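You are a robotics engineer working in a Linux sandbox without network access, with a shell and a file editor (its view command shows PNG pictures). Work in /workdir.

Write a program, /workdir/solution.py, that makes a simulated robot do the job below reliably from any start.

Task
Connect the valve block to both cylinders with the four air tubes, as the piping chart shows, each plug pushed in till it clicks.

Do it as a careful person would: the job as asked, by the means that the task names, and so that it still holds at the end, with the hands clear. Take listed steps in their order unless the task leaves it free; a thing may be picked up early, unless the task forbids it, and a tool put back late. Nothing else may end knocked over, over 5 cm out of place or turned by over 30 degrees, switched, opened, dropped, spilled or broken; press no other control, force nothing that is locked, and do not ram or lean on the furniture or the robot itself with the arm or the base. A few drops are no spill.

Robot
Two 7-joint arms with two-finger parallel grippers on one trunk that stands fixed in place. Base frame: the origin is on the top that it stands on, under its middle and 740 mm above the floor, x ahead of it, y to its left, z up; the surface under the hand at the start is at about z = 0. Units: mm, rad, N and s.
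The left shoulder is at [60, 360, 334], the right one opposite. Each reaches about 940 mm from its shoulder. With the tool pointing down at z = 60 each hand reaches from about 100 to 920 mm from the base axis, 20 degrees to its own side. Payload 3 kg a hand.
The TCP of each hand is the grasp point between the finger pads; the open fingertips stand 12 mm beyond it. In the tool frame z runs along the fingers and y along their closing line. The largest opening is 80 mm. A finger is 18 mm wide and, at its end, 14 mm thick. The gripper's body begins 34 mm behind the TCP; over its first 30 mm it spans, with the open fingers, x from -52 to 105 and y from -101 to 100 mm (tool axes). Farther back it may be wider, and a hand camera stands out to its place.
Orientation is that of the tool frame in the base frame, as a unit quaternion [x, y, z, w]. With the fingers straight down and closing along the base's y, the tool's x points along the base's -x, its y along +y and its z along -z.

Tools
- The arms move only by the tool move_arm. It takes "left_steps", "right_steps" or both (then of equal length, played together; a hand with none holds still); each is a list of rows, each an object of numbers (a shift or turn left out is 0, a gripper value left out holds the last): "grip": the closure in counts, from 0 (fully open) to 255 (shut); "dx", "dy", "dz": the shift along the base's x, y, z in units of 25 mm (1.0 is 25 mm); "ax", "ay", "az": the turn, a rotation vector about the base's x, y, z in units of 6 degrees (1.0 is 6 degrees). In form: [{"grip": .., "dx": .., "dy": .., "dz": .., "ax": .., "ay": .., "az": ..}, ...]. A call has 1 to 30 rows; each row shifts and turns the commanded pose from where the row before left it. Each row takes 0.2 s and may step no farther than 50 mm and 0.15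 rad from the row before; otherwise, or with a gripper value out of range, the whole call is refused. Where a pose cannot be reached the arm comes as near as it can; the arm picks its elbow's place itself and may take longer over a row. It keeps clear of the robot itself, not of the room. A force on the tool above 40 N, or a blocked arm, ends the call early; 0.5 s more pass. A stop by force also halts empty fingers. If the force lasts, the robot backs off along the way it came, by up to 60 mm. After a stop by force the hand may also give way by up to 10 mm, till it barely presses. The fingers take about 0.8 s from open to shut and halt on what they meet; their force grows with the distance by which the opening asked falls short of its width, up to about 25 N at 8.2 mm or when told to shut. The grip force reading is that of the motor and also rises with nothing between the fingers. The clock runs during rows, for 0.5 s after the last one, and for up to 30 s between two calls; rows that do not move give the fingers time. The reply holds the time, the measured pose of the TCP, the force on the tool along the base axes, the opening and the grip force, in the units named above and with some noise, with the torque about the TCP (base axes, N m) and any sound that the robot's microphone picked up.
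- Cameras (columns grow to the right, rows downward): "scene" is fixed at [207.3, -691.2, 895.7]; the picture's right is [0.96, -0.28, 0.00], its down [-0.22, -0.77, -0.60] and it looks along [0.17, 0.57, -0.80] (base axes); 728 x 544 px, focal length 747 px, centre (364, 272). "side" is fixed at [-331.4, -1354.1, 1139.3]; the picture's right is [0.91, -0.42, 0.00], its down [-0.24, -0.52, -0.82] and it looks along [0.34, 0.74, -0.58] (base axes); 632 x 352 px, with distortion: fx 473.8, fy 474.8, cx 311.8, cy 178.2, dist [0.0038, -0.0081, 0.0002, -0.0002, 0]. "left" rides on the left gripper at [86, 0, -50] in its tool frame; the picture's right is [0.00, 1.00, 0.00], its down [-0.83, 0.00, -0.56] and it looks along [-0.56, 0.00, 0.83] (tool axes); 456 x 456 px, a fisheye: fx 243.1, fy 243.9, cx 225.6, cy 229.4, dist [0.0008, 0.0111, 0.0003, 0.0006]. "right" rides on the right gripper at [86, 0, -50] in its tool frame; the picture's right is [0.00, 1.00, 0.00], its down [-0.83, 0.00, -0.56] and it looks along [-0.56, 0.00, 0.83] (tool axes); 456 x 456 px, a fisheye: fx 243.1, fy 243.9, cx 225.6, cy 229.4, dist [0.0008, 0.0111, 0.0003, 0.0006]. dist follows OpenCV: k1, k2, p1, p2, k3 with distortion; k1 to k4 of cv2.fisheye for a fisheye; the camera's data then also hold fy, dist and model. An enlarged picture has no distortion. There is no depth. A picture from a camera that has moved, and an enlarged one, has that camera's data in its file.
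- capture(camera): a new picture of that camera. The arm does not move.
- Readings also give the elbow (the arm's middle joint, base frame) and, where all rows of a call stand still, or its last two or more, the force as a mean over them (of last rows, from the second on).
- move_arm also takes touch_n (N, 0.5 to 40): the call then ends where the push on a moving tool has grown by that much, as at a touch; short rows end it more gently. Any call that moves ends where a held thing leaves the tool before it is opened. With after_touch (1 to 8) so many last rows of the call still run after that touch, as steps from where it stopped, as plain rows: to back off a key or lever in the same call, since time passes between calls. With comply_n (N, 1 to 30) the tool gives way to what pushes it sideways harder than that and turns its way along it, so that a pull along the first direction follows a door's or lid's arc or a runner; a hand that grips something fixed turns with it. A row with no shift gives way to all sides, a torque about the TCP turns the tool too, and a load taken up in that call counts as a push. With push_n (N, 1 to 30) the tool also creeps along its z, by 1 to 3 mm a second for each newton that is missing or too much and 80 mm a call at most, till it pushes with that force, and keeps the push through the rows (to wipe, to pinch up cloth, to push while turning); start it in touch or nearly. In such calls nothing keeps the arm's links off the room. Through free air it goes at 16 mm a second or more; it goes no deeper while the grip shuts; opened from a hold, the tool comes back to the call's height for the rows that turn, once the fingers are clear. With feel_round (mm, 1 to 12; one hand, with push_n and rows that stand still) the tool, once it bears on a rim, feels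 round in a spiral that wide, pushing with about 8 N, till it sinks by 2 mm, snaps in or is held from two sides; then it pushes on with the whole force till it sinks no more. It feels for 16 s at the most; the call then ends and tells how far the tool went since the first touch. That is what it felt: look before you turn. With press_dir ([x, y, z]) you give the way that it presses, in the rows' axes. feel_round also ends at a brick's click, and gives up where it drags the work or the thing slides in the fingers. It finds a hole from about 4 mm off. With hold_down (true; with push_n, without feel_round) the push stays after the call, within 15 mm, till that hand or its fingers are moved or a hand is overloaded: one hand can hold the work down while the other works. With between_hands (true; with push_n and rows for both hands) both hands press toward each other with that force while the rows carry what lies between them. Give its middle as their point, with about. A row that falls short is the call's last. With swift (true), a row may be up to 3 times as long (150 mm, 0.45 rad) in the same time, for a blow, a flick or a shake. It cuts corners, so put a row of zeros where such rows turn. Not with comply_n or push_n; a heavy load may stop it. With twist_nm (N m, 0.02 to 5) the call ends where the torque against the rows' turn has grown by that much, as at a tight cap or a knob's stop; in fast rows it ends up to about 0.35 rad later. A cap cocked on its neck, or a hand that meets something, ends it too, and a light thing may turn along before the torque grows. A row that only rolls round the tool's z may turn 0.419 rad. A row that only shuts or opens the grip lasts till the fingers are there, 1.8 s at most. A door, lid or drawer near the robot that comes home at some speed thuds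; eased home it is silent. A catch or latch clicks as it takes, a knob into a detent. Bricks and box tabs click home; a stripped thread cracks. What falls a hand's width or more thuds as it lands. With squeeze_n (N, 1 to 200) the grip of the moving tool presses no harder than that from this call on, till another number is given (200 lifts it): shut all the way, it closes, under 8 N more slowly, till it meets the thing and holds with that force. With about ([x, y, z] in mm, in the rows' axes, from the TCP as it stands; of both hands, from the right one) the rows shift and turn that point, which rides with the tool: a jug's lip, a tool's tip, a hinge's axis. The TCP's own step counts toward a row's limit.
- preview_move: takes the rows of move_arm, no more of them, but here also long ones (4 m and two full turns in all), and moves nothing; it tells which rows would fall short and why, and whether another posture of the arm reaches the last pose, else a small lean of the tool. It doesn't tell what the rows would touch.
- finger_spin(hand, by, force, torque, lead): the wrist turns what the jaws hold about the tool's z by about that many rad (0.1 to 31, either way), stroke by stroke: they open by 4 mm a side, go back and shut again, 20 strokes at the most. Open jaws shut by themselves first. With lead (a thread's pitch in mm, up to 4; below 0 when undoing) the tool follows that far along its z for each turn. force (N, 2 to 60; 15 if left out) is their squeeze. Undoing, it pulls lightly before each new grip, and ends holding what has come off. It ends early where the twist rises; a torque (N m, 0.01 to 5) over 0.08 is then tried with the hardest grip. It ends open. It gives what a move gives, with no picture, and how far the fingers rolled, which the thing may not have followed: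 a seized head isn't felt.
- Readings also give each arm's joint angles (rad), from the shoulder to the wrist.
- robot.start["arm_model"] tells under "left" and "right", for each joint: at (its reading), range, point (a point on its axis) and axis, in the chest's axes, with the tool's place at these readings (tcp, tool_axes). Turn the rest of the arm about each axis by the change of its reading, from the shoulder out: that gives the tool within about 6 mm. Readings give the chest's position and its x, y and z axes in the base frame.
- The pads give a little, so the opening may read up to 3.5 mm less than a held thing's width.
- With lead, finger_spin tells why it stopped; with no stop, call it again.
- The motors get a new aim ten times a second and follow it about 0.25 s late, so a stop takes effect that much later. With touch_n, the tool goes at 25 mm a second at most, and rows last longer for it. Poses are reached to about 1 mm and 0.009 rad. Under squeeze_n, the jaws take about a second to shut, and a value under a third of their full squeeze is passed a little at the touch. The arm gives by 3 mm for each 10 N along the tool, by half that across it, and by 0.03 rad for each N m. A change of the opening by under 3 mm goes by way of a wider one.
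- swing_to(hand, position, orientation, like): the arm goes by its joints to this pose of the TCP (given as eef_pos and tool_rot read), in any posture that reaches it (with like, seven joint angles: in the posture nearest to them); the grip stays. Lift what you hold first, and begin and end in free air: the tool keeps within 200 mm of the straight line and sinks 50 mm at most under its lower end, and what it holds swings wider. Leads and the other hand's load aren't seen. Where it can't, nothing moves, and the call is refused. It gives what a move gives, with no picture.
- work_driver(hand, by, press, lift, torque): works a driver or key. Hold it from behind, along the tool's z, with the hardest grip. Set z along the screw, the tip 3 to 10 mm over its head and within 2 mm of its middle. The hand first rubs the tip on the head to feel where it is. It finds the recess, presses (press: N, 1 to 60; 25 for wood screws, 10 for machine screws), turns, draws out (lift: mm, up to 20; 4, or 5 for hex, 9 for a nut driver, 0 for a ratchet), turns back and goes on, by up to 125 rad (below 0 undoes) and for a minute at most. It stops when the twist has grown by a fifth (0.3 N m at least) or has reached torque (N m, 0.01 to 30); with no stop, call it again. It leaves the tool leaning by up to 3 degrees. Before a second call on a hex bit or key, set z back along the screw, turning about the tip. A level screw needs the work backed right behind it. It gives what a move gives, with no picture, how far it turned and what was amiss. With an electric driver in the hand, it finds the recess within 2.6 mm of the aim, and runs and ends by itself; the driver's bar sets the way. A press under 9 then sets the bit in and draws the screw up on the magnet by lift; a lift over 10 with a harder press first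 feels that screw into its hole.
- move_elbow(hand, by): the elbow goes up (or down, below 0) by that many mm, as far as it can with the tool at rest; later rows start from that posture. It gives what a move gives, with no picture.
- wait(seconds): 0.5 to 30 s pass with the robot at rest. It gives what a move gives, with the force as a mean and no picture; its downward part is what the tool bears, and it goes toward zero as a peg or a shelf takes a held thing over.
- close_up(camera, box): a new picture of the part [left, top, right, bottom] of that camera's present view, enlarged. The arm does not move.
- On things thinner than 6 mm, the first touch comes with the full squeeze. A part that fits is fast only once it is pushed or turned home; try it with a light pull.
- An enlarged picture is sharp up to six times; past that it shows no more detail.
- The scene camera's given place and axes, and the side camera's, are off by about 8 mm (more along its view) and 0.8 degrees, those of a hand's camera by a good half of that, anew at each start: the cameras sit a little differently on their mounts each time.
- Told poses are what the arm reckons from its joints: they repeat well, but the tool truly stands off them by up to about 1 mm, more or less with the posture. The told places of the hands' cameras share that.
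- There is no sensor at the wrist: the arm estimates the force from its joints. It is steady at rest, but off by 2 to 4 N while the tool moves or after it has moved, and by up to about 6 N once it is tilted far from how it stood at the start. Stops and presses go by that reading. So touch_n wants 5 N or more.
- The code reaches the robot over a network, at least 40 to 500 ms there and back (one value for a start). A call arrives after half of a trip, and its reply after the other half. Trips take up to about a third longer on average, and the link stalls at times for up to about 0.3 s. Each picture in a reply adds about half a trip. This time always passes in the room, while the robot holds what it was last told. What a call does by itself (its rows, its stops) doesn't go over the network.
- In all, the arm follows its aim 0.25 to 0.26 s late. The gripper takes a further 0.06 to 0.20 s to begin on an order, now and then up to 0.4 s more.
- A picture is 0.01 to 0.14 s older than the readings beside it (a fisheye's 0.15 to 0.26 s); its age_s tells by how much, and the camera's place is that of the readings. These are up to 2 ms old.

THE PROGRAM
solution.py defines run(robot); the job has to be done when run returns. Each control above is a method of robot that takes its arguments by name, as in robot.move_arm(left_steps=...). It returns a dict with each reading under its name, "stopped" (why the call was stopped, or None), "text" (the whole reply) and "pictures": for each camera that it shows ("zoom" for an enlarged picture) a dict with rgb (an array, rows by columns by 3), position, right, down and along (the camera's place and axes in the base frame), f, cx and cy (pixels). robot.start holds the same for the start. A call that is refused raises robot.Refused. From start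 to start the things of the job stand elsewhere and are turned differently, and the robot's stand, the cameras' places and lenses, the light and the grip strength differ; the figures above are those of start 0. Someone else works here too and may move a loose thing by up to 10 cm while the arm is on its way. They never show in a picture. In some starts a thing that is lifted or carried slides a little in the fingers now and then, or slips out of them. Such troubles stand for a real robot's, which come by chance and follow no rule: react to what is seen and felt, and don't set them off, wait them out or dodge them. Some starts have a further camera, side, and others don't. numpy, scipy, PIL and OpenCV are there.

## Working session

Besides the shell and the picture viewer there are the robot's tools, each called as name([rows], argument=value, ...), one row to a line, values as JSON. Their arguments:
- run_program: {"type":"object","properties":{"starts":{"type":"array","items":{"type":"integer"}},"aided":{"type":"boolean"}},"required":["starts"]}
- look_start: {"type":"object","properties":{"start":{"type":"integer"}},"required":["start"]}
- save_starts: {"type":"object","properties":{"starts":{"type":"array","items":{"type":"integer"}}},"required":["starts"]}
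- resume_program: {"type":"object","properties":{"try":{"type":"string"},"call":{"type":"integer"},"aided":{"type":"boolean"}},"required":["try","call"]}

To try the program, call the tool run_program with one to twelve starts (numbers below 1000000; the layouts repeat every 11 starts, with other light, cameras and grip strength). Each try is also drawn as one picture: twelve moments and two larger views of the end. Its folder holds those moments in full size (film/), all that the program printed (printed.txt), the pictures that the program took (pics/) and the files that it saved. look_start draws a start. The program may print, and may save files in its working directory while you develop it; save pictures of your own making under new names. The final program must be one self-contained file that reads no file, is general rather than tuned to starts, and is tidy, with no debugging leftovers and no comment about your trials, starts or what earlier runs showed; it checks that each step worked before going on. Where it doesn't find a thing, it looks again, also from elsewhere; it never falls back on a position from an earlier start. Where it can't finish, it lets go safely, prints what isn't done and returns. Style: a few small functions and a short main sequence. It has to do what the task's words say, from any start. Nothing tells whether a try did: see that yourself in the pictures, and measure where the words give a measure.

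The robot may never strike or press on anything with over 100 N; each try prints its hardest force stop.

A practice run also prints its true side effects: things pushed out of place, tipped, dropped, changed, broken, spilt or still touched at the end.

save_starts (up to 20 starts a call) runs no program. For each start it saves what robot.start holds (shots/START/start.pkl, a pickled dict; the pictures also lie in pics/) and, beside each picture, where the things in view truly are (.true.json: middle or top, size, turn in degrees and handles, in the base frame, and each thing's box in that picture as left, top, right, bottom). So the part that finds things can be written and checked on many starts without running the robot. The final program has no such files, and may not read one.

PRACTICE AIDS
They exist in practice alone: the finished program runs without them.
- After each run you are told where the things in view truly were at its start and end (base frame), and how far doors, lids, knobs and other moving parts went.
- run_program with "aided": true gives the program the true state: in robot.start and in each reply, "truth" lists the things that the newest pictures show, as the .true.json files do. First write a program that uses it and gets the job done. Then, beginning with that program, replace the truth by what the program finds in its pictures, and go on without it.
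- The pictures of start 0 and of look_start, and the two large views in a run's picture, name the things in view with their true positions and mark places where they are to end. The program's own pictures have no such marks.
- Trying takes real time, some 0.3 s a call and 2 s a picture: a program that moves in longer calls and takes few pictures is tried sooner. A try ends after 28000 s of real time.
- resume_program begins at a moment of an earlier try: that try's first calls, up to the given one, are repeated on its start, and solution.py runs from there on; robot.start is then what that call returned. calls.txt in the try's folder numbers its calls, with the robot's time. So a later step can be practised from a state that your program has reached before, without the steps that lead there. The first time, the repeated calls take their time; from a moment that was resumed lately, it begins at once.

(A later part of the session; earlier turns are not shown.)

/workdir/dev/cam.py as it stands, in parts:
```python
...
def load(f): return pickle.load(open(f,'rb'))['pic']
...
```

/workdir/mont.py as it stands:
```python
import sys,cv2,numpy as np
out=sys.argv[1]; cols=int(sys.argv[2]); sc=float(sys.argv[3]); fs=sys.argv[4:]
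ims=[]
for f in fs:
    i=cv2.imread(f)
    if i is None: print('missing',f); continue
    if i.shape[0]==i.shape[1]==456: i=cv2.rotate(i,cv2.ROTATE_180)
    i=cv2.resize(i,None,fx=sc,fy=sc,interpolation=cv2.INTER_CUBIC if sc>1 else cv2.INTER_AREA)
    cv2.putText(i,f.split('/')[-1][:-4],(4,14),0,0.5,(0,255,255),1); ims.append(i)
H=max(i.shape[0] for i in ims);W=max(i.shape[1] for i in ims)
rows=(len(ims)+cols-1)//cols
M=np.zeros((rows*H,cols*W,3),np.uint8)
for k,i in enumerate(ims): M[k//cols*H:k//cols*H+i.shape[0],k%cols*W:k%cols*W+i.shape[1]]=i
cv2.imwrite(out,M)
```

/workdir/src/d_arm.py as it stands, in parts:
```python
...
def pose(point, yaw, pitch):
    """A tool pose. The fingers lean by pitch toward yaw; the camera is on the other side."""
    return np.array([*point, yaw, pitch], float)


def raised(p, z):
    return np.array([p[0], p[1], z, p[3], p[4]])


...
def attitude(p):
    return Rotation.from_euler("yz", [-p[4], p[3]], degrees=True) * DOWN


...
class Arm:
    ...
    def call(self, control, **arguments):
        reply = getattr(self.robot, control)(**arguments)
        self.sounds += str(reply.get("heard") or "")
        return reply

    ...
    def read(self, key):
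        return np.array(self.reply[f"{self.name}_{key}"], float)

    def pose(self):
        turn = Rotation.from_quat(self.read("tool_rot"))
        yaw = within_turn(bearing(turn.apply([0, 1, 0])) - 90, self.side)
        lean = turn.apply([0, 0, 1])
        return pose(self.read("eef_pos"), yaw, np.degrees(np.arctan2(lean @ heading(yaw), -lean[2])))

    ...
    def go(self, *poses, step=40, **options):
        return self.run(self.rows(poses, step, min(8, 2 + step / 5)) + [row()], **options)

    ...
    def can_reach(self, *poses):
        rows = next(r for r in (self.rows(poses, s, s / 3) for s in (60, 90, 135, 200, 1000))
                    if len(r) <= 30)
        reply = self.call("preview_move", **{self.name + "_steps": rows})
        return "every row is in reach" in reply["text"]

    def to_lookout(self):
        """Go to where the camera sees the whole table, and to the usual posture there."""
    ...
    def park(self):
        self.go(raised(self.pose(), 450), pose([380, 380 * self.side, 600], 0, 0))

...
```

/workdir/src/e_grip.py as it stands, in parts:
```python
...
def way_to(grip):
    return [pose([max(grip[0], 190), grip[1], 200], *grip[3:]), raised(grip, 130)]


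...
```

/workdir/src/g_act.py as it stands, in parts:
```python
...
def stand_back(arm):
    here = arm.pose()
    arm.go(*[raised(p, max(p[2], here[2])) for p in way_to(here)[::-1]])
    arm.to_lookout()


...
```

View /workdir/v/a.png

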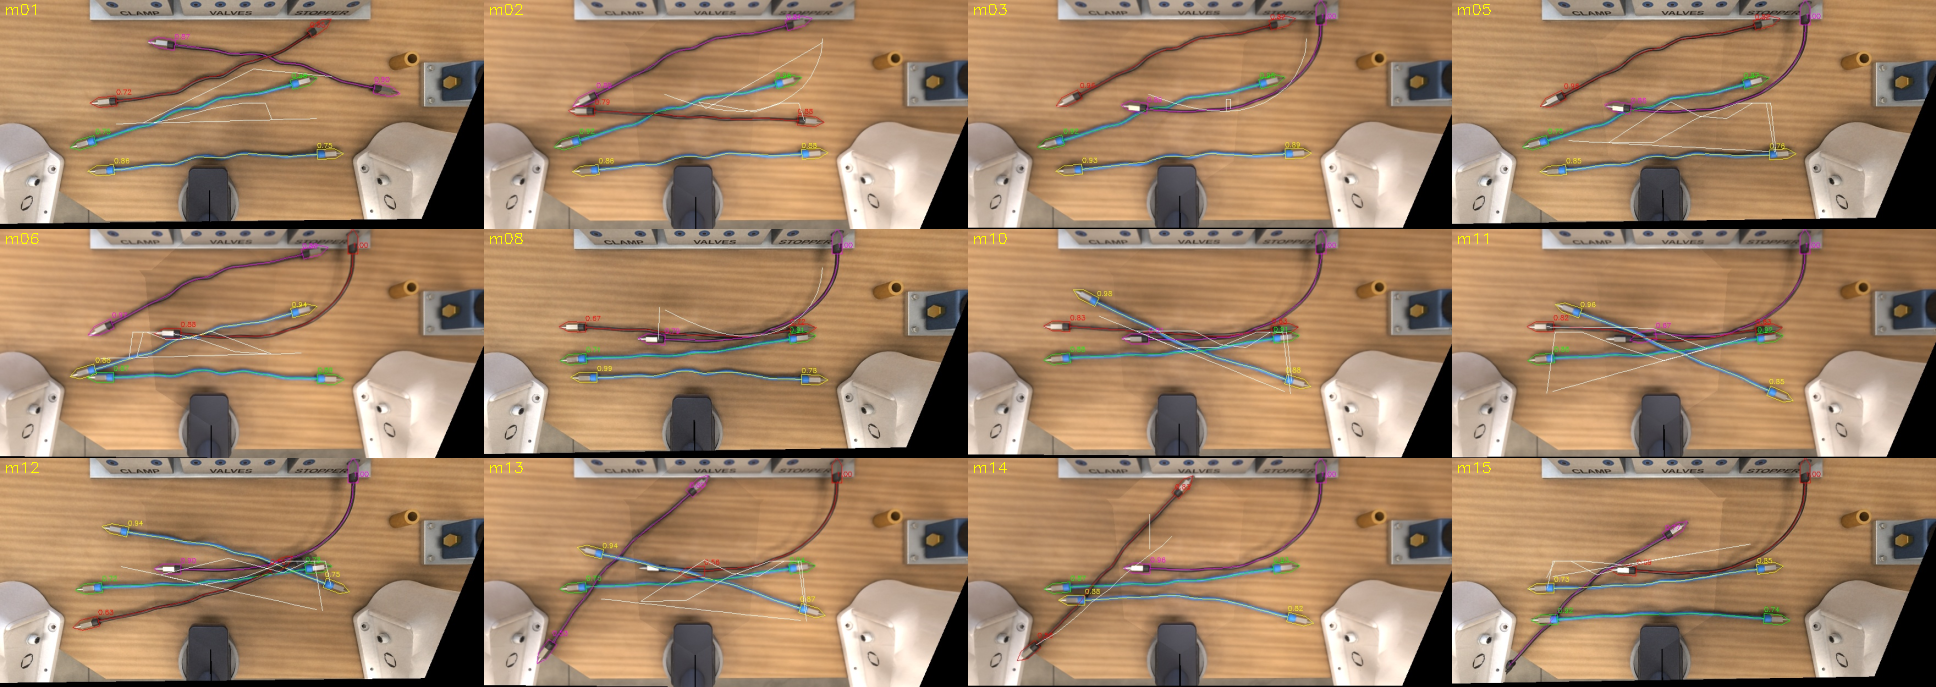

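```bash
cd /workdir && ls shots | head -30; ls v/L*.png; python mont.py v/a.png 3 0.85 shots/{0,1,3,6,7,10}/pics/000_scene.png
```

```text
0
1
10
11
12
13
14
15
16
17
18
19
2
3
4
5
6
7
8
9
v/L0.png
v/L1.png
v/L10.png
v/L2.png
v/L3.png
v/L4.png
v/L5.png
v/L6.png
v/L7.png
v/L8.png
v/L9.png
```

View /workdir/v/a.png

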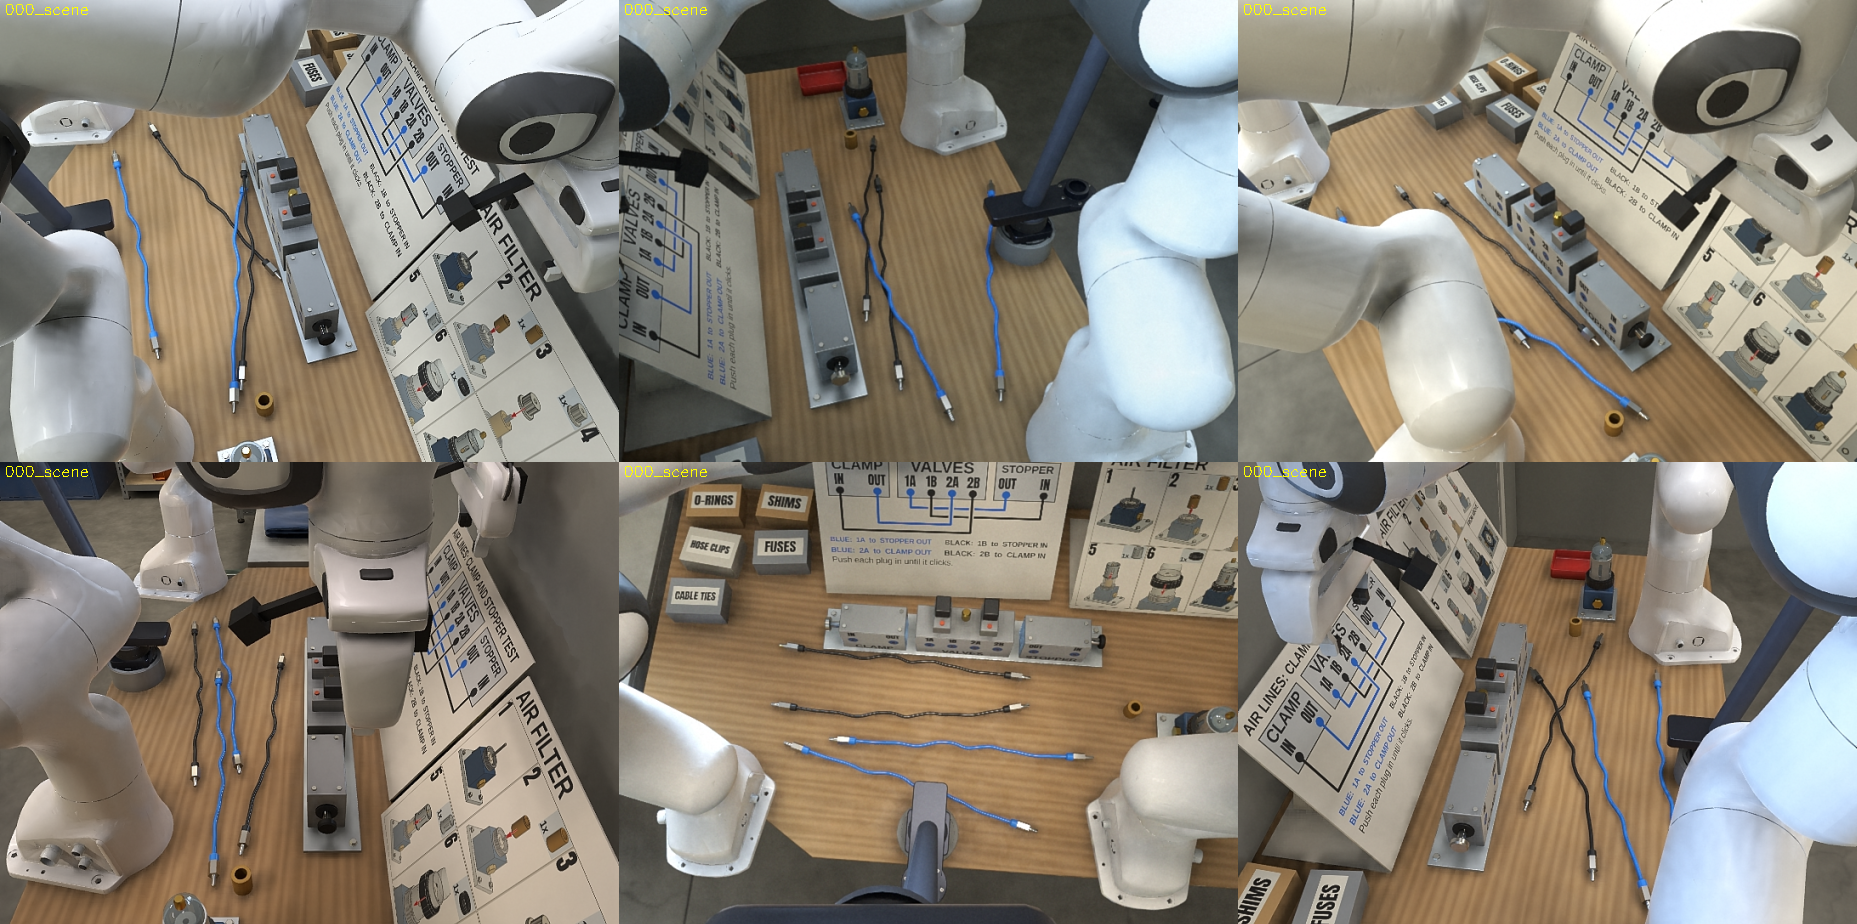

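```bash
cd /workdir && python mont.py v/a.png 3 0.7 v/L{0,1,2,3,4,5,6,7,8,9,10}.png; python -c "import mujoco" ; python - <<'E'
import json,glob
for s in (0,3,7):
    seen={}
    for f in glob.glob(f'shots/{s}/pics/*.true.json'):
        d=json.load(open(f))
        d=d if isinstance(d,list) else d.get('things',d)
        for t in d:
            seen[t['name']+str([round(c,-1) for c in t.get('centre',t.get('top',[0]))])]=t
    print(s)
    for k,t in seen.items():
        if 'port' not in k: print('  ',k,t.get('size'))
E
```

```text
0
   blue air tube[90.0, 0.0, 0.0] None
   blue tube plug[80.0, 210.0, 10.0] [14.0, 16.0, 48.0]
   blue tube plug[100.0, -200.0, 10.0] [14.0, 16.0, 48.0]
   black air tube[230.0, 80.0, 0.0] None
   black tube plug[160.0, 270.0, 10.0] [14.0, 16.0, 48.0]
   black tube plug[310.0, -120.0, 10.0] [14.0, 16.0, 48.0]
   blue air tube[250.0, -120.0, 10.0] None
   blue tube plug[300.0, 80.0, 10.0] [14.0, 16.0, 48.0]
   blue tube plug[200.0, -320.0, 10.0] [14.0, 16.0, 48.0]
   black air tube[270.0, -90.0, 10.0] None
   black tube plug[310.0, 120.0, 10.0] [14.0, 16.0, 48.0]
   black tube plug[220.0, -290.0, 10.0] [14.0, 16.0, 48.0]
   leaflet[530.0, -440.0, 130.0] [420.0, 193.0, 265.0]
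   piping chart[550.0, -10.0, 130.0] [420.0, 193.0, 265.0]
   shim carton[600.0, 320.0, 20.0] [100.0, 70.0, 45.0]
   fuse carton[500.0, 310.0, 20.0] [100.0, 70.0, 45.0]
3
   blue air tube[60.0, -30.0, 0.0] None
   blue tube plug[90.0, 170.0, 10.0] [14.0, 16.0, 48.0]
   blue tube plug[30.0, -240.0, 10.0] [14.0, 16.0, 48.0]
   black air tube[220.0, -40.0, 0.0] None
   black tube plug[210.0, 170.0, 10.0] [14.0, 16.0, 48.0]
   black tube plug[210.0, -250.0, 10.0] [14.0, 16.0, 48.0]
   blue air tube[210.0, -250.0, 10.0] None
   blue tube plug[100.0, -80.0, 10.0] [14.0, 16.0, 48.0]
   blue tube plug[280.0, -440.0, 10.0] [14.0, 16.0, 48.0]
   black air tube[290.0, -100.0, 10.0] None
   black tube plug[260.0, 100.0, 10.0] [14.0, 16.0, 48.0]
   black tube plug[300.0, -310.0, 10.0] [14.0, 16.0, 48.0]
   piping chart[540.0, -100.0, 130.0] [420.0, 193.0, 265.0]
   filter bowl[200.0, -550.0, 110.0] [51.0, 51.0, 102.0]
   baffle nut[200.0, -550.0, 110.0] [31.0, 31.0, 20.0]
   leaflet[530.0, -540.0, 130.0] [420.0, 193.0, 265.0]
7
   blue air tube[80.0, 40.0, 0.0] None
   blue tube plug[130.0, 240.0, 10.0] [14.0, 16.0, 48.0]
   blue tube plug[20.0, -160.0, 10.0] [14.0, 16.0, 48.0]
   black air tube[210.0, 60.0, 0.0] None
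   black tube plug[200.0, 270.0, 10.0] [14.0, 16.0, 48.0]
   black tube plug[230.0, -140.0, 10.0] [14.0, 16.0, 48.0]
   blue air tube[150.0, -50.0, 0.0] None
   blue tube plug[150.0, 160.0, 10.0] [14.0, 16.0, 48.0]
   blue tube plug[150.0, -250.0, 10.0] [14.0, 16.0, 48.0]
   black air tube[310.0, 60.0, 0.0] None
   black tube plug[320.0, 270.0, 10.0] [14.0, 16.0, 48.0]
   black tube plug[290.0, -140.0, 10.0] [14.0, 16.0, 48.0]
   piping chart[540.0, 20.0, 130.0] [420.0, 193.0, 265.0]
   leaflet[530.0, -440.0, 130.0] [420.0, 193.0, 265.0]
   fuse carton[500.0, 310.0, 20.0] [100.0, 70.0, 45.0]
   shim carton[600.0, 320.0, 20.0] [100.0, 70.0, 45.0]
```

View /workdir/v/a.png

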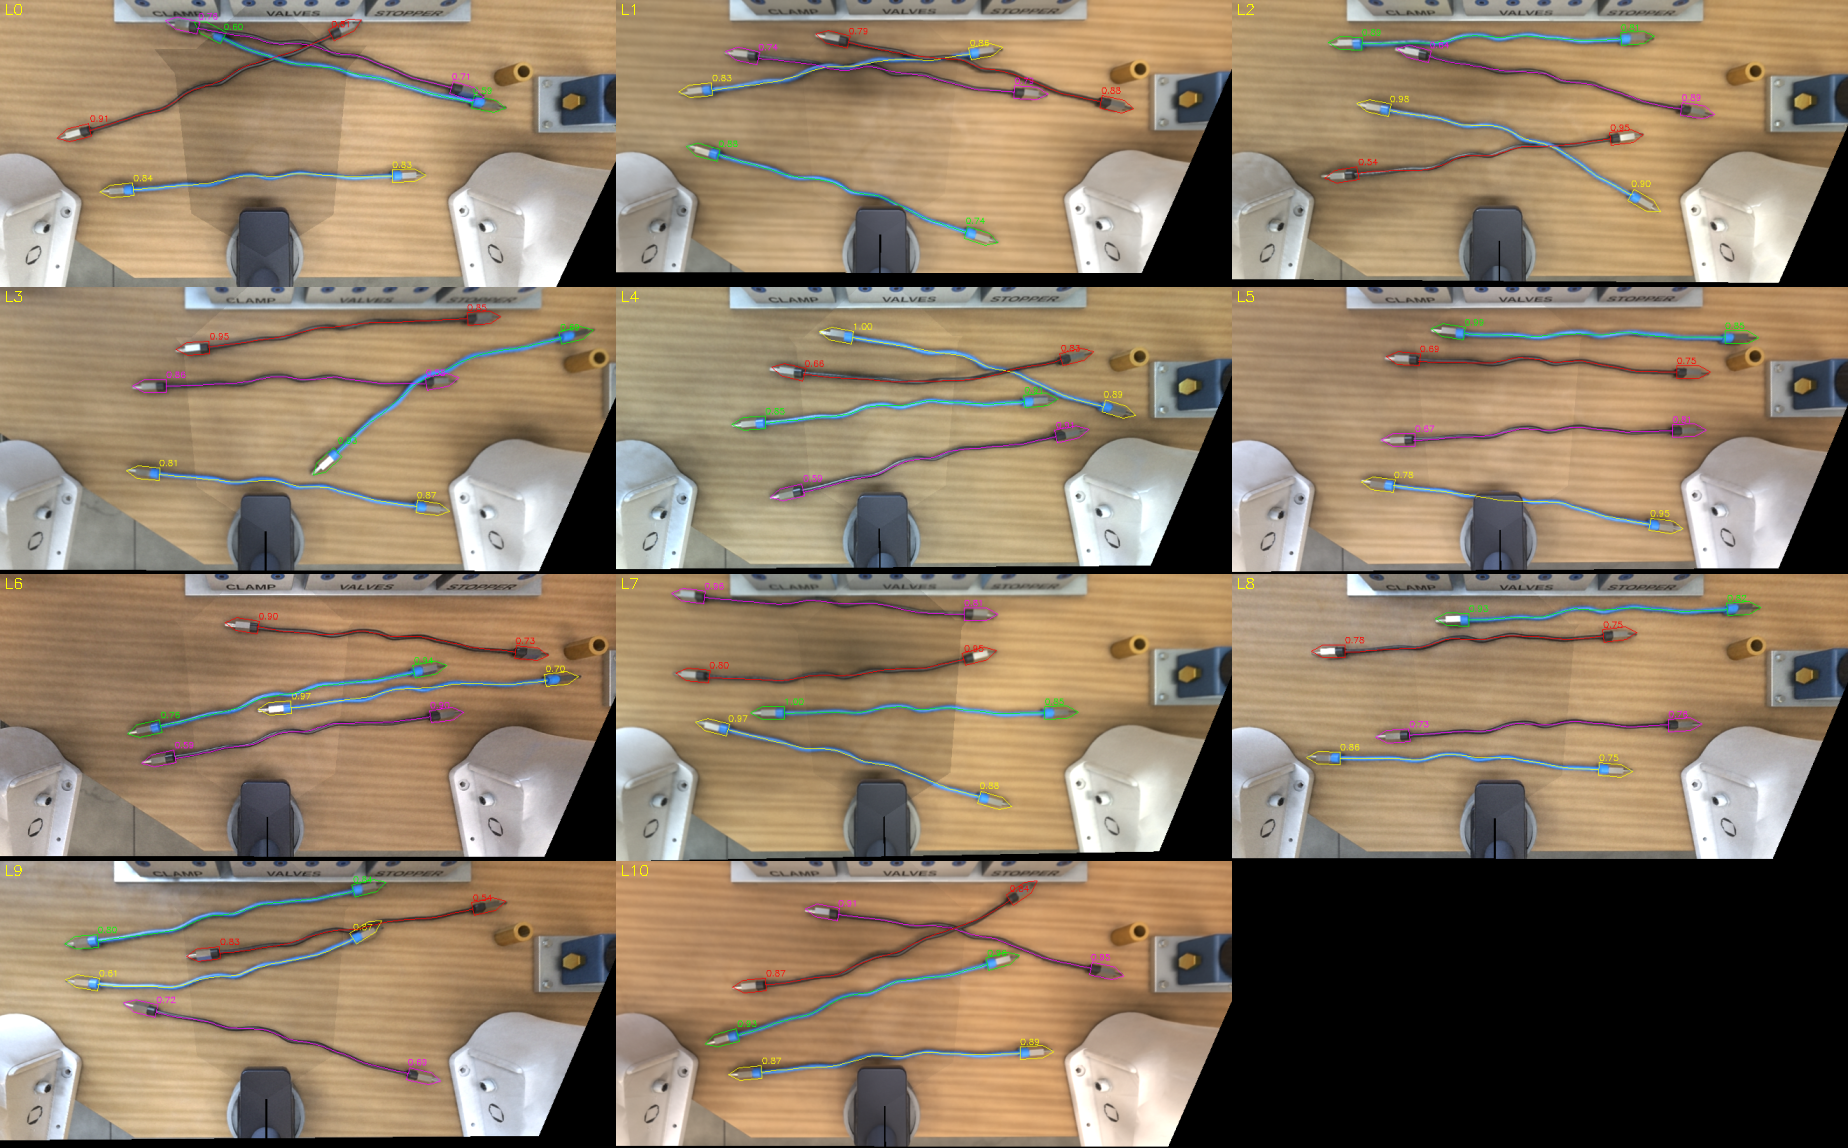

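```bash
cd /workdir && python -c "
import mujoco; print(mujoco.__version__)" 2>&1; which gcc g++ cc clang; python -c "import numba; print(numba.__version__)" 2>&1 | tail -1; python --version
```

```text
3.10.0
ModuleNotFoundError: No module named 'numba'
Python 3.13.15which: no gcc in (/usr/local/sbin:/usr/local/bin:/usr/sbin:/usr/bin:/sbin:/bin)
which: no g++ in (/usr/local/sbin:/usr/local/bin:/usr/sbin:/usr/bin:/sbin:/bin)
which: no cc in (/usr/local/sbin:/usr/local/bin:/usr/sbin:/usr/bin:/sbin:/bin)
which: no clang in (/usr/local/sbin:/usr/local/bin:/usr/sbin:/usr/bin:/sbin:/bin)
```

```bash
cd /workdir; ls runs/022_start7 | grep -v '^[map][0-9]' ; sed -n 1,6p runs/022_start7/calls.txt | cut -c1-300; grep -n -i "blocked" runs/022_start7/calls.txt | cut -c1-400 | head -3; ls dev; python - <<'E'
import pickle
s=pickle.load(open('shots/0/start.pkl','rb'))
print(s.keys()); print(s['arm_model']['left'])
E
```

```text
calls.txt
film
film.png
log.txt
pics
printed.txt
solution.py
1 3.2 s move_arm
2 6.0 s move_arm
3 9.4 s move_arm
4 11.2 s swing_to
5 12.2 s move_arm
6 12.3 s capture
base.py
cal.pkl
cam.py
dbg.py
e1.py
e10.py
e11.py
e12.py
e13.py
e14.py
e15.py
e2.py
e3.py
e4.py
e5.py
e6.py
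e7.py
e8.py
e9.py
fk.py
reach.pkl
scan.pkl
src_old
t_cal.py
t_col.py
t_fit.py
t_map.py
t_plan.py
t_reach.py
t_scan.py
vo.py
wrap.py
dict_keys(['stopped', 'text', 'time_s', 'left_eef_pos', 'left_tool_rot', 'left_ft_force', 'left_torque', 'left_opening', 'left_grip_force', 'left_joint angles', 'left_elbow', 'right_eef_pos', 'right_tool_rot', 'right_ft_force', 'right_torque', 'right_opening', 'right_grip_force', 'right_joint angles', 'right_elbow', 'chest position', 'chest axes', 'pictures', 'arm_model'])
{'at': [0.40736, 0.02164, 0.06842, 1.897, -0.00105, 1.22505, 0.47578], 'range': [[-2.86234, 2.86234], [-1.72788, 1.72788], [-2.86234, 2.86234], [0.10472, 3.03687], [-2.86234, 2.86234], [-0.57596, 3.12414], [-3.64774, 2.07694]], 'point': [[60.0, 360.0, 0.0], [60.0, 360.0, 0.0], [66.3, 357.3, 316.0], [139.6, 319.5, 314.2], [485.5, 141.2, 260.9], [485.5, 141.2, 260.9], [563.5, 100.9, 153.7]], 'axis': [[0.0, 0.0, -1.0], [0.3961, 0.9182, 0.0], [-0.0198, 0.0085, -0.9998], [0.458, 0.8889, -0.0015], [-0.8355, 0.431, 0.3408], [0.4583, 0.8888, -0.0005], [0.002, -0.0005, 1.0]], 'slides': [False, False, False, False, False, False, False], 'tcp': [563.3, 101.0, 53.7], 'tool_axes': [[-1.0, 0.0003, 0.002], [0.0003, 1.0, 0.0005], [-0.002, 0.0005, -1.0]]}
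```

```bash
cd /workdir && cat dev/t_plan.py; cat build.sh; cat dev/dbg.py; python mont.py v/a.png 2 1.3 start0/pics/000_side.png shots/7/pics/000_scene.png
```

```text
import pickle,sys,time,glob,os,copy
exec(''.join(open(f).read() for f in sorted(glob.glob('src/[a-f]*.py'))+['dev/dbg.py']))
np.set_printoptions(precision=0,suppress=True,linewidth=160)
def rd(i): return 'runs/011_start0' if i==0 else 'runs/012_start%d'%i
L=lambda f: pickle.load(open(f,'rb'))['pic']
cal=pickle.load(open('dev/cal.pkl','rb'))
for i in map(int,sys.argv[2:]):
    h=sys.argv[1]
    block=Block(cal[i,h][0])
    views=[View(L(rd(i)+'/%s_z%d.pkl'%(h,k)),cal[i,h][1]) for k in range(3)]
    table=Map(views,block,6,(-60,-500),(350,380))
    tubes=[t for c in ('blue','black') for t in find_tubes(table,block,c,[])]
    ims=[]; print('layout',i)
    for n in range(19):
        if all(len(t.ports)==2 for t in tubes): break
        t0=time.time()
        P=Planner(table,block,tubes,[]); s=(P.best_steps() or [None])[0]
        if not s: print('   none'); break
        m=P.move(s); k=s.number
        kind='FINISH' if len(s.after.ports)==2 else 'START' if m.port else 'rake' if m.kind=='rake' else 'bend' if tubes[k].ports else 'relay'
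        if kind!='FINISH' or s.cost>0.5:
            print('  %-6s %s%d V %.1f/%.1f c%.1f'%(kind,m.colour[:3],k,P.guess(P.tubes),P.cost_to_finish(P.tubes[:k]+(s.after,)+P.tubes[k+1:]),s.cost),m.kind,AT[s.hold],m.grip,m.port or m.way[-1],'ends',*[e.rear[:2] for e in s.after.ends],'%.1fs'%(time.time()-t0))
            ims.append(draw_map(views,table,tubes+[s.after],[[p[:3] for p in m.way]],0.45))
        tubes=list(tubes); tubes[k]=copy.copy(s.after); tubes[k].colour=m.colour
    print('   %d cycles'%n)
    while len(ims)%4: ims.append(0*ims[0])
    cv2.imwrite('v/P%d.png'%i,np.vstack([np.hstack(ims[j:j+4]) for j in range(0,len(ims),4)]))
#!/bin/bash
# build.sh [final|dev|lite|exp FILE] [MAXN]
cd /workdir
cat src/*.py > solution.py
if [ "$1" = exp ]; then cat dev/dbg.py $2 >> solution.py
elif [ "$1" != final ]; then echo "INHAND=$([ "$1" = lite ] && echo False || echo True); MAXN=${2:-26}" >> solution.py; cat dev/dbg.py dev/wrap.py >> solution.py; fi
python -m py_compile solution.py
def draw_map(views,table,tubes,extra=(),sc=1.0):
    G=table.points; im=np.zeros(G.shape,np.float32); best=np.zeros(G.shape[:2])
    for v in views:
        rgb,ins=v.sample(G); m=ins>best; im[m]=rgb[m]; best[m]=ins[m]
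    im=np.ascontiguousarray(np.clip(im*(150/max(60,np.median(im[best>0].mean(-1))))**0.7,0,255).astype(np.uint8)[::-1,::-1,::-1])
    H,W=im.shape[:2]
    if sc!=1: im=cv2.resize(im,None,fx=sc,fy=sc,interpolation=cv2.INTER_CUBIC)
    def px(p):
        q=np.asarray(p,float)[...,:2]-table.low
        return np.round(np.stack([(W-0.5-q[...,1])*sc-0.5,(H-0.5-q[...,0])*sc-0.5],-1)).astype(np.int32)
    cols=[(0,255,255),(0,255,0),(255,0,255),(0,0,255)]
    for k,t in enumerate(tubes):
        cv2.polylines(im,[px(table.eye.onto(t.points,table.z))],False,cols[k%4],1)
        for e in t.ends:
            if e:
                r=table.eye.onto(e.rear,table.z)
                u,n=heading(e.yaw),heading(e.yaw+90)
                cv2.polylines(im,[px(np.array([r-9*n,r+9*n,r+9*n+32*u,r+48*u,r-9*n+32*u]))],True,cols[k%4],1)
                cv2.putText(im,'%.2f'%e.score,tuple(int(a) for a in px(r)+[0,-12]),0,0.4,cols[k%4],1)
    for poly in extra: cv2.polylines(im,[px(np.array(poly))],False,(255,255,255),1)
    return im
```

View /workdir/v/a.png

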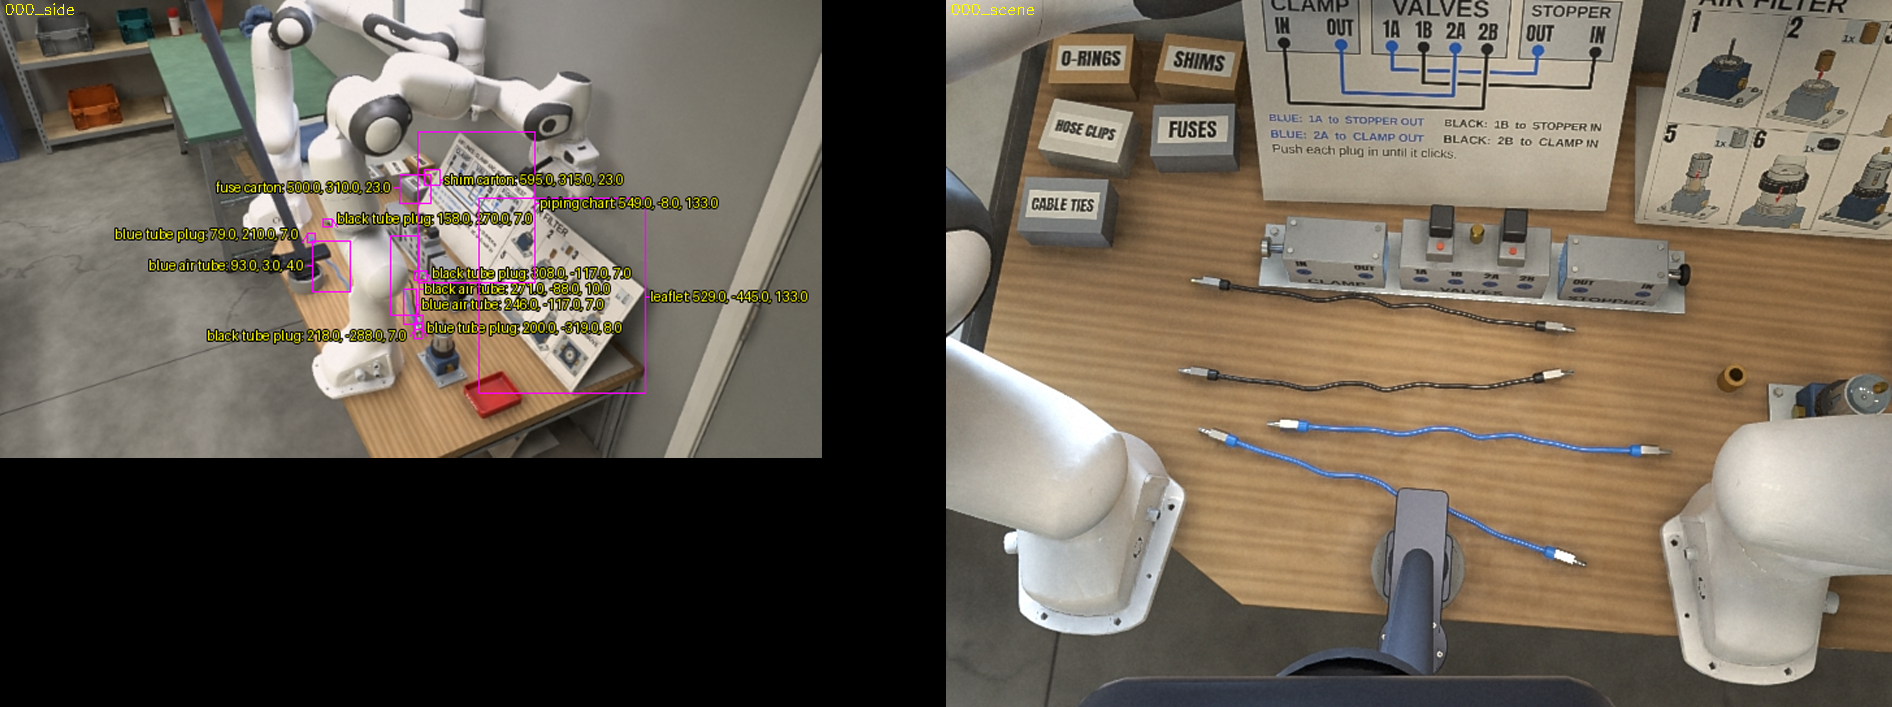

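```bash
cd /workdir && cat dev/fk.py; cat dev/e15.py | head -50
```

```text
import numpy as np, pickle
from scipy.spatial.transform import Rotation as Rot
def fk(m,q):
    p=np.array(m['tcp'],float); R=Rot.from_matrix(np.array(m['tool_axes']).T)
    for i in range(6,-1,-1):
        T=Rot.from_rotvec(np.array(m['axis'][i])*(q[i]-m['at'][i])); o=np.array(m['point'][i])
        p=o+T.apply(p-o); R=T*R
    return p+[0,0,334],R
import time,os,pickle
np.set_printoptions(precision=1,suppress=True,linewidth=200)
START=int(os.getcwd().split('start')[-1])
_f=open('log.txt','a')
def log(*a): print(*a,file=_f,flush=True)
def why(a,*poses):
    rows = next(r for r in (a.rows(poses, s, s / 3) for s in (40,60, 90, 135, 200, 400)) if len(r) <= 30)
    t=a.robot.preview_move(left_steps=rows)['text']
    return '.' if 'every row is in reach' in t else 'B' if "robot's body" in t else 'O' if 'other arm' in t else 'J'
def run(robot):
    L,R=Arm(robot,'left'),Arm(robot,'right')
    for a in (R,L):
        p=a.pose(); a.go(pose([p[0]-60,p[1],420],0,0))
    R.go(pose([380,-380,600],0,0))
    L.swing(LOOK,LOOK_JOINTS)
    pit,yaw={4:(20,-90),5:(0,-90),7:(20,-110),8:(20,-70)}[START]
    ys=list(range(200,-241,-40)); xs=(250,200,160,130,100,70); log('pitch',pit,'yaw',yaw,'ys',ys,'xs',xs)
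    out={}
    for z in (110,200,280,340,390,460):
        r=[''.join(why(L,pose([230,0,max(z,300)],yaw,pit),pose([max(x,190),y,z],yaw,pit),pose([x,y,z],yaw,pit)) for y in ys) for x in xs]
        log(z,*r); out[z]=r
    pickle.dump((pit,yaw,ys,xs,out),open('scan.pkl','wb'))
```

```bash
cd /workdir && cat > dev/e16.py <<'E'
import time,os,pickle
np.set_printoptions(precision=2,suppress=True,linewidth=200)
START=int(os.getcwd().split('start')[-1])
_f=open('log.txt','a')
def log(*a): print(*a,file=_f,flush=True)
def fk(m,q):
    p=np.array(m['tcp'],float); R=Rotation.from_matrix(np.array(m['tool_axes']).T); e=np.array(m['point'][3])
    for i in range(6,-1,-1):
        T=Rotation.from_rotvec(np.array(m['axis'][i])*(q[i]-m['at'][i])); o=np.array(m['point'][i])
        p=o+T.apply(p-o); R=T*R
        if i<3: e=o+T.apply(e-o)
    return p+[0,0,334],R,e+[0,0,334]
def posture(m,q0,P,ex):
    def res(q):
        p,R,e=fk(m,q); return np.r_[p-P[:3],300*(R*attitude(P).inv()).as_rotvec(),0.2*(e[0]-ex),q-q0]
    lo,hi=np.array(m['range']).T
    return least_squares(res,np.clip(q0,lo+1e-3,hi-1e-3),bounds=(lo,hi)).x
def run(robot):
    L,R=Arm(robot,1),Arm(robot,-1); m=robot.start['arm_model']['left']
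    R.park(); L.park(); L.to_lookout()
    dx={4:0,5:80,7:160,8:-80}[START]
    for x,y,yaw in [(103,-209,-90),(75,-209,-90),(60,-205,-100),(100,-150,-90),(60,-160,-95),(110,-120,-90),(165,-125,-85),(150,-255,-90),(200,-250,-80),(130,-100,-100)]:
        g=pose([x,y,20],yaw,20)
        ok=L.can_reach(*way_to(g),g)
        s0=L.go(*way_to(g)); e0=L.read('elbow'); q0=L.read('joint angles')
        if dx:
            H=raised(g,130); q=posture(m,q0,H,e0[0]+dx)
            try: L.reply=L.call('swing_to',hand='left',position=H[:3].tolist(),orientation=attitude(H).as_quat().tolist(),like=q.tolist())
            except robot.Refused as e: log('  refused',str(e)[:120])
        e1=L.read('elbow')
        ok2=L.can_reach(g)
        s1=L.go(raised(g,45),step=25); s2=L.go(g,step=5,touch_n=8)
        log((x,y,yaw),'ok',ok,ok2,'elbow',e0.round(),e1.round(),L.read('elbow').round(),'end',L.pose().round(),'q',L.read('joint angles'),[s and s[28:75] for s in (s0,s1,s2) if s])
        stand_back(L)
E
./build.sh exp dev/e16.py && echo ok
```

```text
ok
```

run_program(starts=[4,5,7,8], aided=true)

```text
start 4: the program ran to its end; ended at 156 s after 84 calls; force stops 0; side effects: none; picture: runs/023_start4/film.png
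truly, at the start (base frame, mm): blue air tube middle [235.0, -139.0, 4.0]; blue tube plug middle [280.0, 63.0, 7.0], turned -61.0 degrees; blue tube plug middle [171.0, -336.0, 7.0], turned -94.0 degrees; black air tube middle [99.0, -67.0, 4.0]; black tube plug middle [53.0, 135.0, 7.0], turned -75.0 degrees; black tube plug middle [138.0, -270.0, 7.0], turned -57.0 degrees; blue air tube middle [174.0, -19.0, 4.0]; blue tube plug middle [153.0, 187.0, 7.0], turned -86.0 degrees; blue tube plug middle [184.0, -225.0, 7.0], turned -81.0 degrees; black air tube middle [221.0, -73.0, 9.0]; black tube plug middle [228.0, 134.0, 7.0], turned 172.0 degrees; black tube plug middle [247.0, -277.0, 7.0], turned 14.0 degrees; leaflet middle [529.0, -445.0, 133.0], turned -90.0 degrees; piping chart middle [526.0, 14.0, 133.0], turned -90.0 degrees; fuse carton middle [500.0, 310.0, 23.0], turned -85.0 degrees; shim carton middle [595.0, 315.0, 23.0], turned -93.0 degrees
truly, at the end (base frame, mm): blue air tube middle [235.0, -139.0, 4.0]; blue tube plug middle [280.0, 63.0, 7.0], turned -65.0 degrees; blue tube plug middle [171.0, -336.0, 7.0], turned -88.0 degrees; black air tube middle [99.0, -67.0, 4.0]; black tube plug middle [53.0, 135.0, 7.0], turned -70.0 degrees; black tube plug middle [138.0, -270.0, 7.0], turned -73.0 degrees; blue air tube middle [174.0, -18.0, 4.0]; blue tube plug middle [153.0, 188.0, 7.0], turned -87.0 degrees; blue tube plug middle [184.0, -225.0, 7.0], turned -57.0 degrees; black air tube middle [220.0, -72.0, 6.0]; black tube plug middle [214.0, 135.0, 7.0], turned 92.0 degrees; black tube plug middle [238.0, -278.0, 7.0], turned 135.0 degrees; piping chart middle [526.0, 14.0, 133.0], turned -90.0 degrees

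start 5: the program ran to its end; ended at 211 s after 94 calls; force stops 0; side effects: none; picture: runs/023_start5/film.png
truly, at the start (base frame, mm): blue air tube middle [41.0, -34.0, 4.0]; blue tube plug middle [69.0, 171.0, 7.0], turned -95.0 degrees; blue tube plug middle [4.0, -238.0, 7.0], turned -78.0 degrees; black air tube middle [140.0, -64.0, 4.0]; black tube plug middle [131.0, 143.0, 7.0], turned -85.0 degrees; black tube plug middle [141.0, -271.0, 7.0], turned -68.0 degrees; blue air tube middle [278.0, -137.0, 6.0]; blue tube plug middle [283.0, 70.0, 7.0], turned 174.0 degrees; blue tube plug middle [273.0, -345.0, 7.0], turned -1.0 degrees; black air tube middle [238.0, -71.0, 4.0]; black tube plug middle [245.0, 136.0, 7.0], turned -89.0 degrees; black tube plug middle [223.0, -277.0, 7.0], turned -72.0 degrees; leaflet middle [529.0, -445.0, 133.0], turned -90.0 degrees; piping chart middle [522.0, 6.0, 133.0], turned -93.0 degrees; filter bowl middle [200.0, -450.0, 111.0], turned -90.0 degrees; baffle nut middle [200.0, -450.0, 106.0], turned -90.0 degrees
truly, at the end (base frame, mm): blue air tube middle [41.0, -34.0, 4.0]; blue tube plug middle [69.0, 172.0, 7.0], turned -91.0 degrees; blue tube plug middle [4.0, -237.0, 7.0], turned -97.0 degrees; black air tube middle [140.0, -64.0, 4.0]; black tube plug middle [131.0, 143.0, 7.0], turned -83.0 degrees; black tube plug middle [141.0, -271.0, 7.0], turned -76.0 degrees; blue air tube middle [278.0, -137.0, 6.0]; blue tube plug middle [283.0, 70.0, 7.0], turned 174.0 degrees; blue tube plug middle [273.0, -345.0, 7.0], turned -1.0 degrees; black air tube middle [238.0, -71.0, 4.0]; black tube plug middle [245.0, 136.0, 7.0], turned -89.0 degrees; black tube plug middle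 [223.0, -277.0, 7.0], turned -72.0 degrees; piping chart middle [522.0, 6.0, 133.0], turned -93.0 degrees

start 7: the program ran to its end; ended at 206 s after 94 calls; force stops 0; side effects: none; picture: runs/023_start7/film.png
truly, at the start (base frame, mm): blue air tube middle [83.0, 38.0, 4.0]; blue tube plug middle [133.0, 239.0, 7.0], turned -102.0 degrees; blue tube plug middle [24.0, -161.0, 7.0], turned -84.0 degrees; black air tube middle [207.0, 64.0, 4.0]; black tube plug middle [205.0, 271.0, 7.0], turned -108.0 degrees; black tube plug middle [232.0, -141.0, 7.0], turned -49.0 degrees; blue air tube middle [153.0, -47.0, 4.0]; blue tube plug middle [151.0, 160.0, 7.0], turned -78.0 degrees; blue tube plug middle [150.0, -254.0, 7.0], turned -71.0 degrees; black air tube middle [306.0, 65.0, 4.0]; black tube plug middle [318.0, 272.0, 7.0], turned -98.0 degrees; black tube plug middle [290.0, -141.0, 7.0], turned -90.0 degrees; piping chart middle [535.0, 15.0, 133.0], turned -88.0 degrees; leaflet middle [529.0, -445.0, 133.0], turned -90.0 degrees; fuse carton middle [500.0, 310.0, 23.0], turned -85.0 degrees; shim carton middle [595.0, 315.0, 23.0], turned -93.0 degrees
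truly, at the end (base frame, mm): blue air tube middle [83.0, 38.0, 4.0]; blue tube plug middle [133.0, 239.0, 7.0], turned -98.0 degrees; blue tube plug middle [27.0, -162.0, 7.0], turned -29.0 degrees; black air tube middle [207.0, 64.0, 4.0]; black tube plug middle [205.0, 271.0, 7.0], turned -108.0 degrees; black tube plug middle [232.0, -141.0, 7.0], turned -50.0 degrees; blue air tube middle [153.0, -47.0, 4.0]; blue tube plug middle [151.0, 161.0, 7.0], turned -80.0 degrees; blue tube plug middle [150.0, -254.0, 7.0], turned -70.0 degrees; black air tube middle [306.0, 65.0, 4.0]; black tube plug middle [318.0, 272.0, 7.0], turned -98.0 degrees; black tube plug middle [290.0, -141.0, 7.0], turned -90.0 degrees; piping chart middle [535.0, 15.0, 133.0], turned -88.0 degrees

start 8: the program ran to its end; ended at 201 s after 94 calls; force stops 0; side effects: none; picture: runs/023_start8/film.png
truly, at the start (base frame, mm): blue air tube middle [83.0, 39.0, 4.0]; blue tube plug middle [89.0, 246.0, 7.0], turned -89.0 degrees; blue tube plug middle [70.0, -167.0, 7.0], turned -72.0 degrees; black air tube middle [131.0, -58.0, 4.0]; black tube plug middle [119.0, 149.0, 7.0], turned -84.0 degrees; black tube plug middle [135.0, -265.0, 7.0], turned -67.0 degrees; blue air tube middle [295.0, -142.0, 4.0]; blue tube plug middle [283.0, 64.0, 7.0], turned -84.0 degrees; blue tube plug middle [299.0, -349.0, 7.0], turned -67.0 degrees; black air tube middle [254.0, 33.0, 4.0]; black tube plug middle [238.0, 240.0, 7.0], turned -83.0 degrees; black tube plug middle [262.0, -174.0, 7.0], turned -66.0 degrees; leaflet middle [529.0, -445.0, 133.0], turned -90.0 degrees; piping chart middle [531.0, 24.0, 133.0], turned -94.0 degrees; fuse carton middle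 [500.0, 310.0, 23.0], turned -85.0 degrees; filter bowl middle [200.0, -450.0, 111.0], turned -90.0 degrees
truly, at the end (base frame, mm): blue air tube middle [83.0, 39.0, 4.0]; blue tube plug middle [89.0, 246.0, 7.0], turned -89.0 degrees; blue tube plug middle [70.0, -167.0, 7.0], turned -76.0 degrees; black air tube middle [131.0, -58.0, 4.0]; black tube plug middle [119.0, 149.0, 7.0], turned -82.0 degrees; black tube plug middle [135.0, -265.0, 7.0], turned -76.0 degrees; blue air tube middle [295.0, -142.0, 4.0]; blue tube plug middle [283.0, 64.0, 7.0], turned -84.0 degrees; blue tube plug middle [299.0, -349.0, 7.0], turned -67.0 degrees; black air tube middle [254.0, 33.0, 4.0]; black tube plug middle [238.0, 240.0, 7.0], turned -83.0 degrees; black tube plug middle [262.0, -174.0, 7.0], turned -66.0 degrees; piping chart middle [531.0, 24.0, 133.0], turned -94.0 degrees
```

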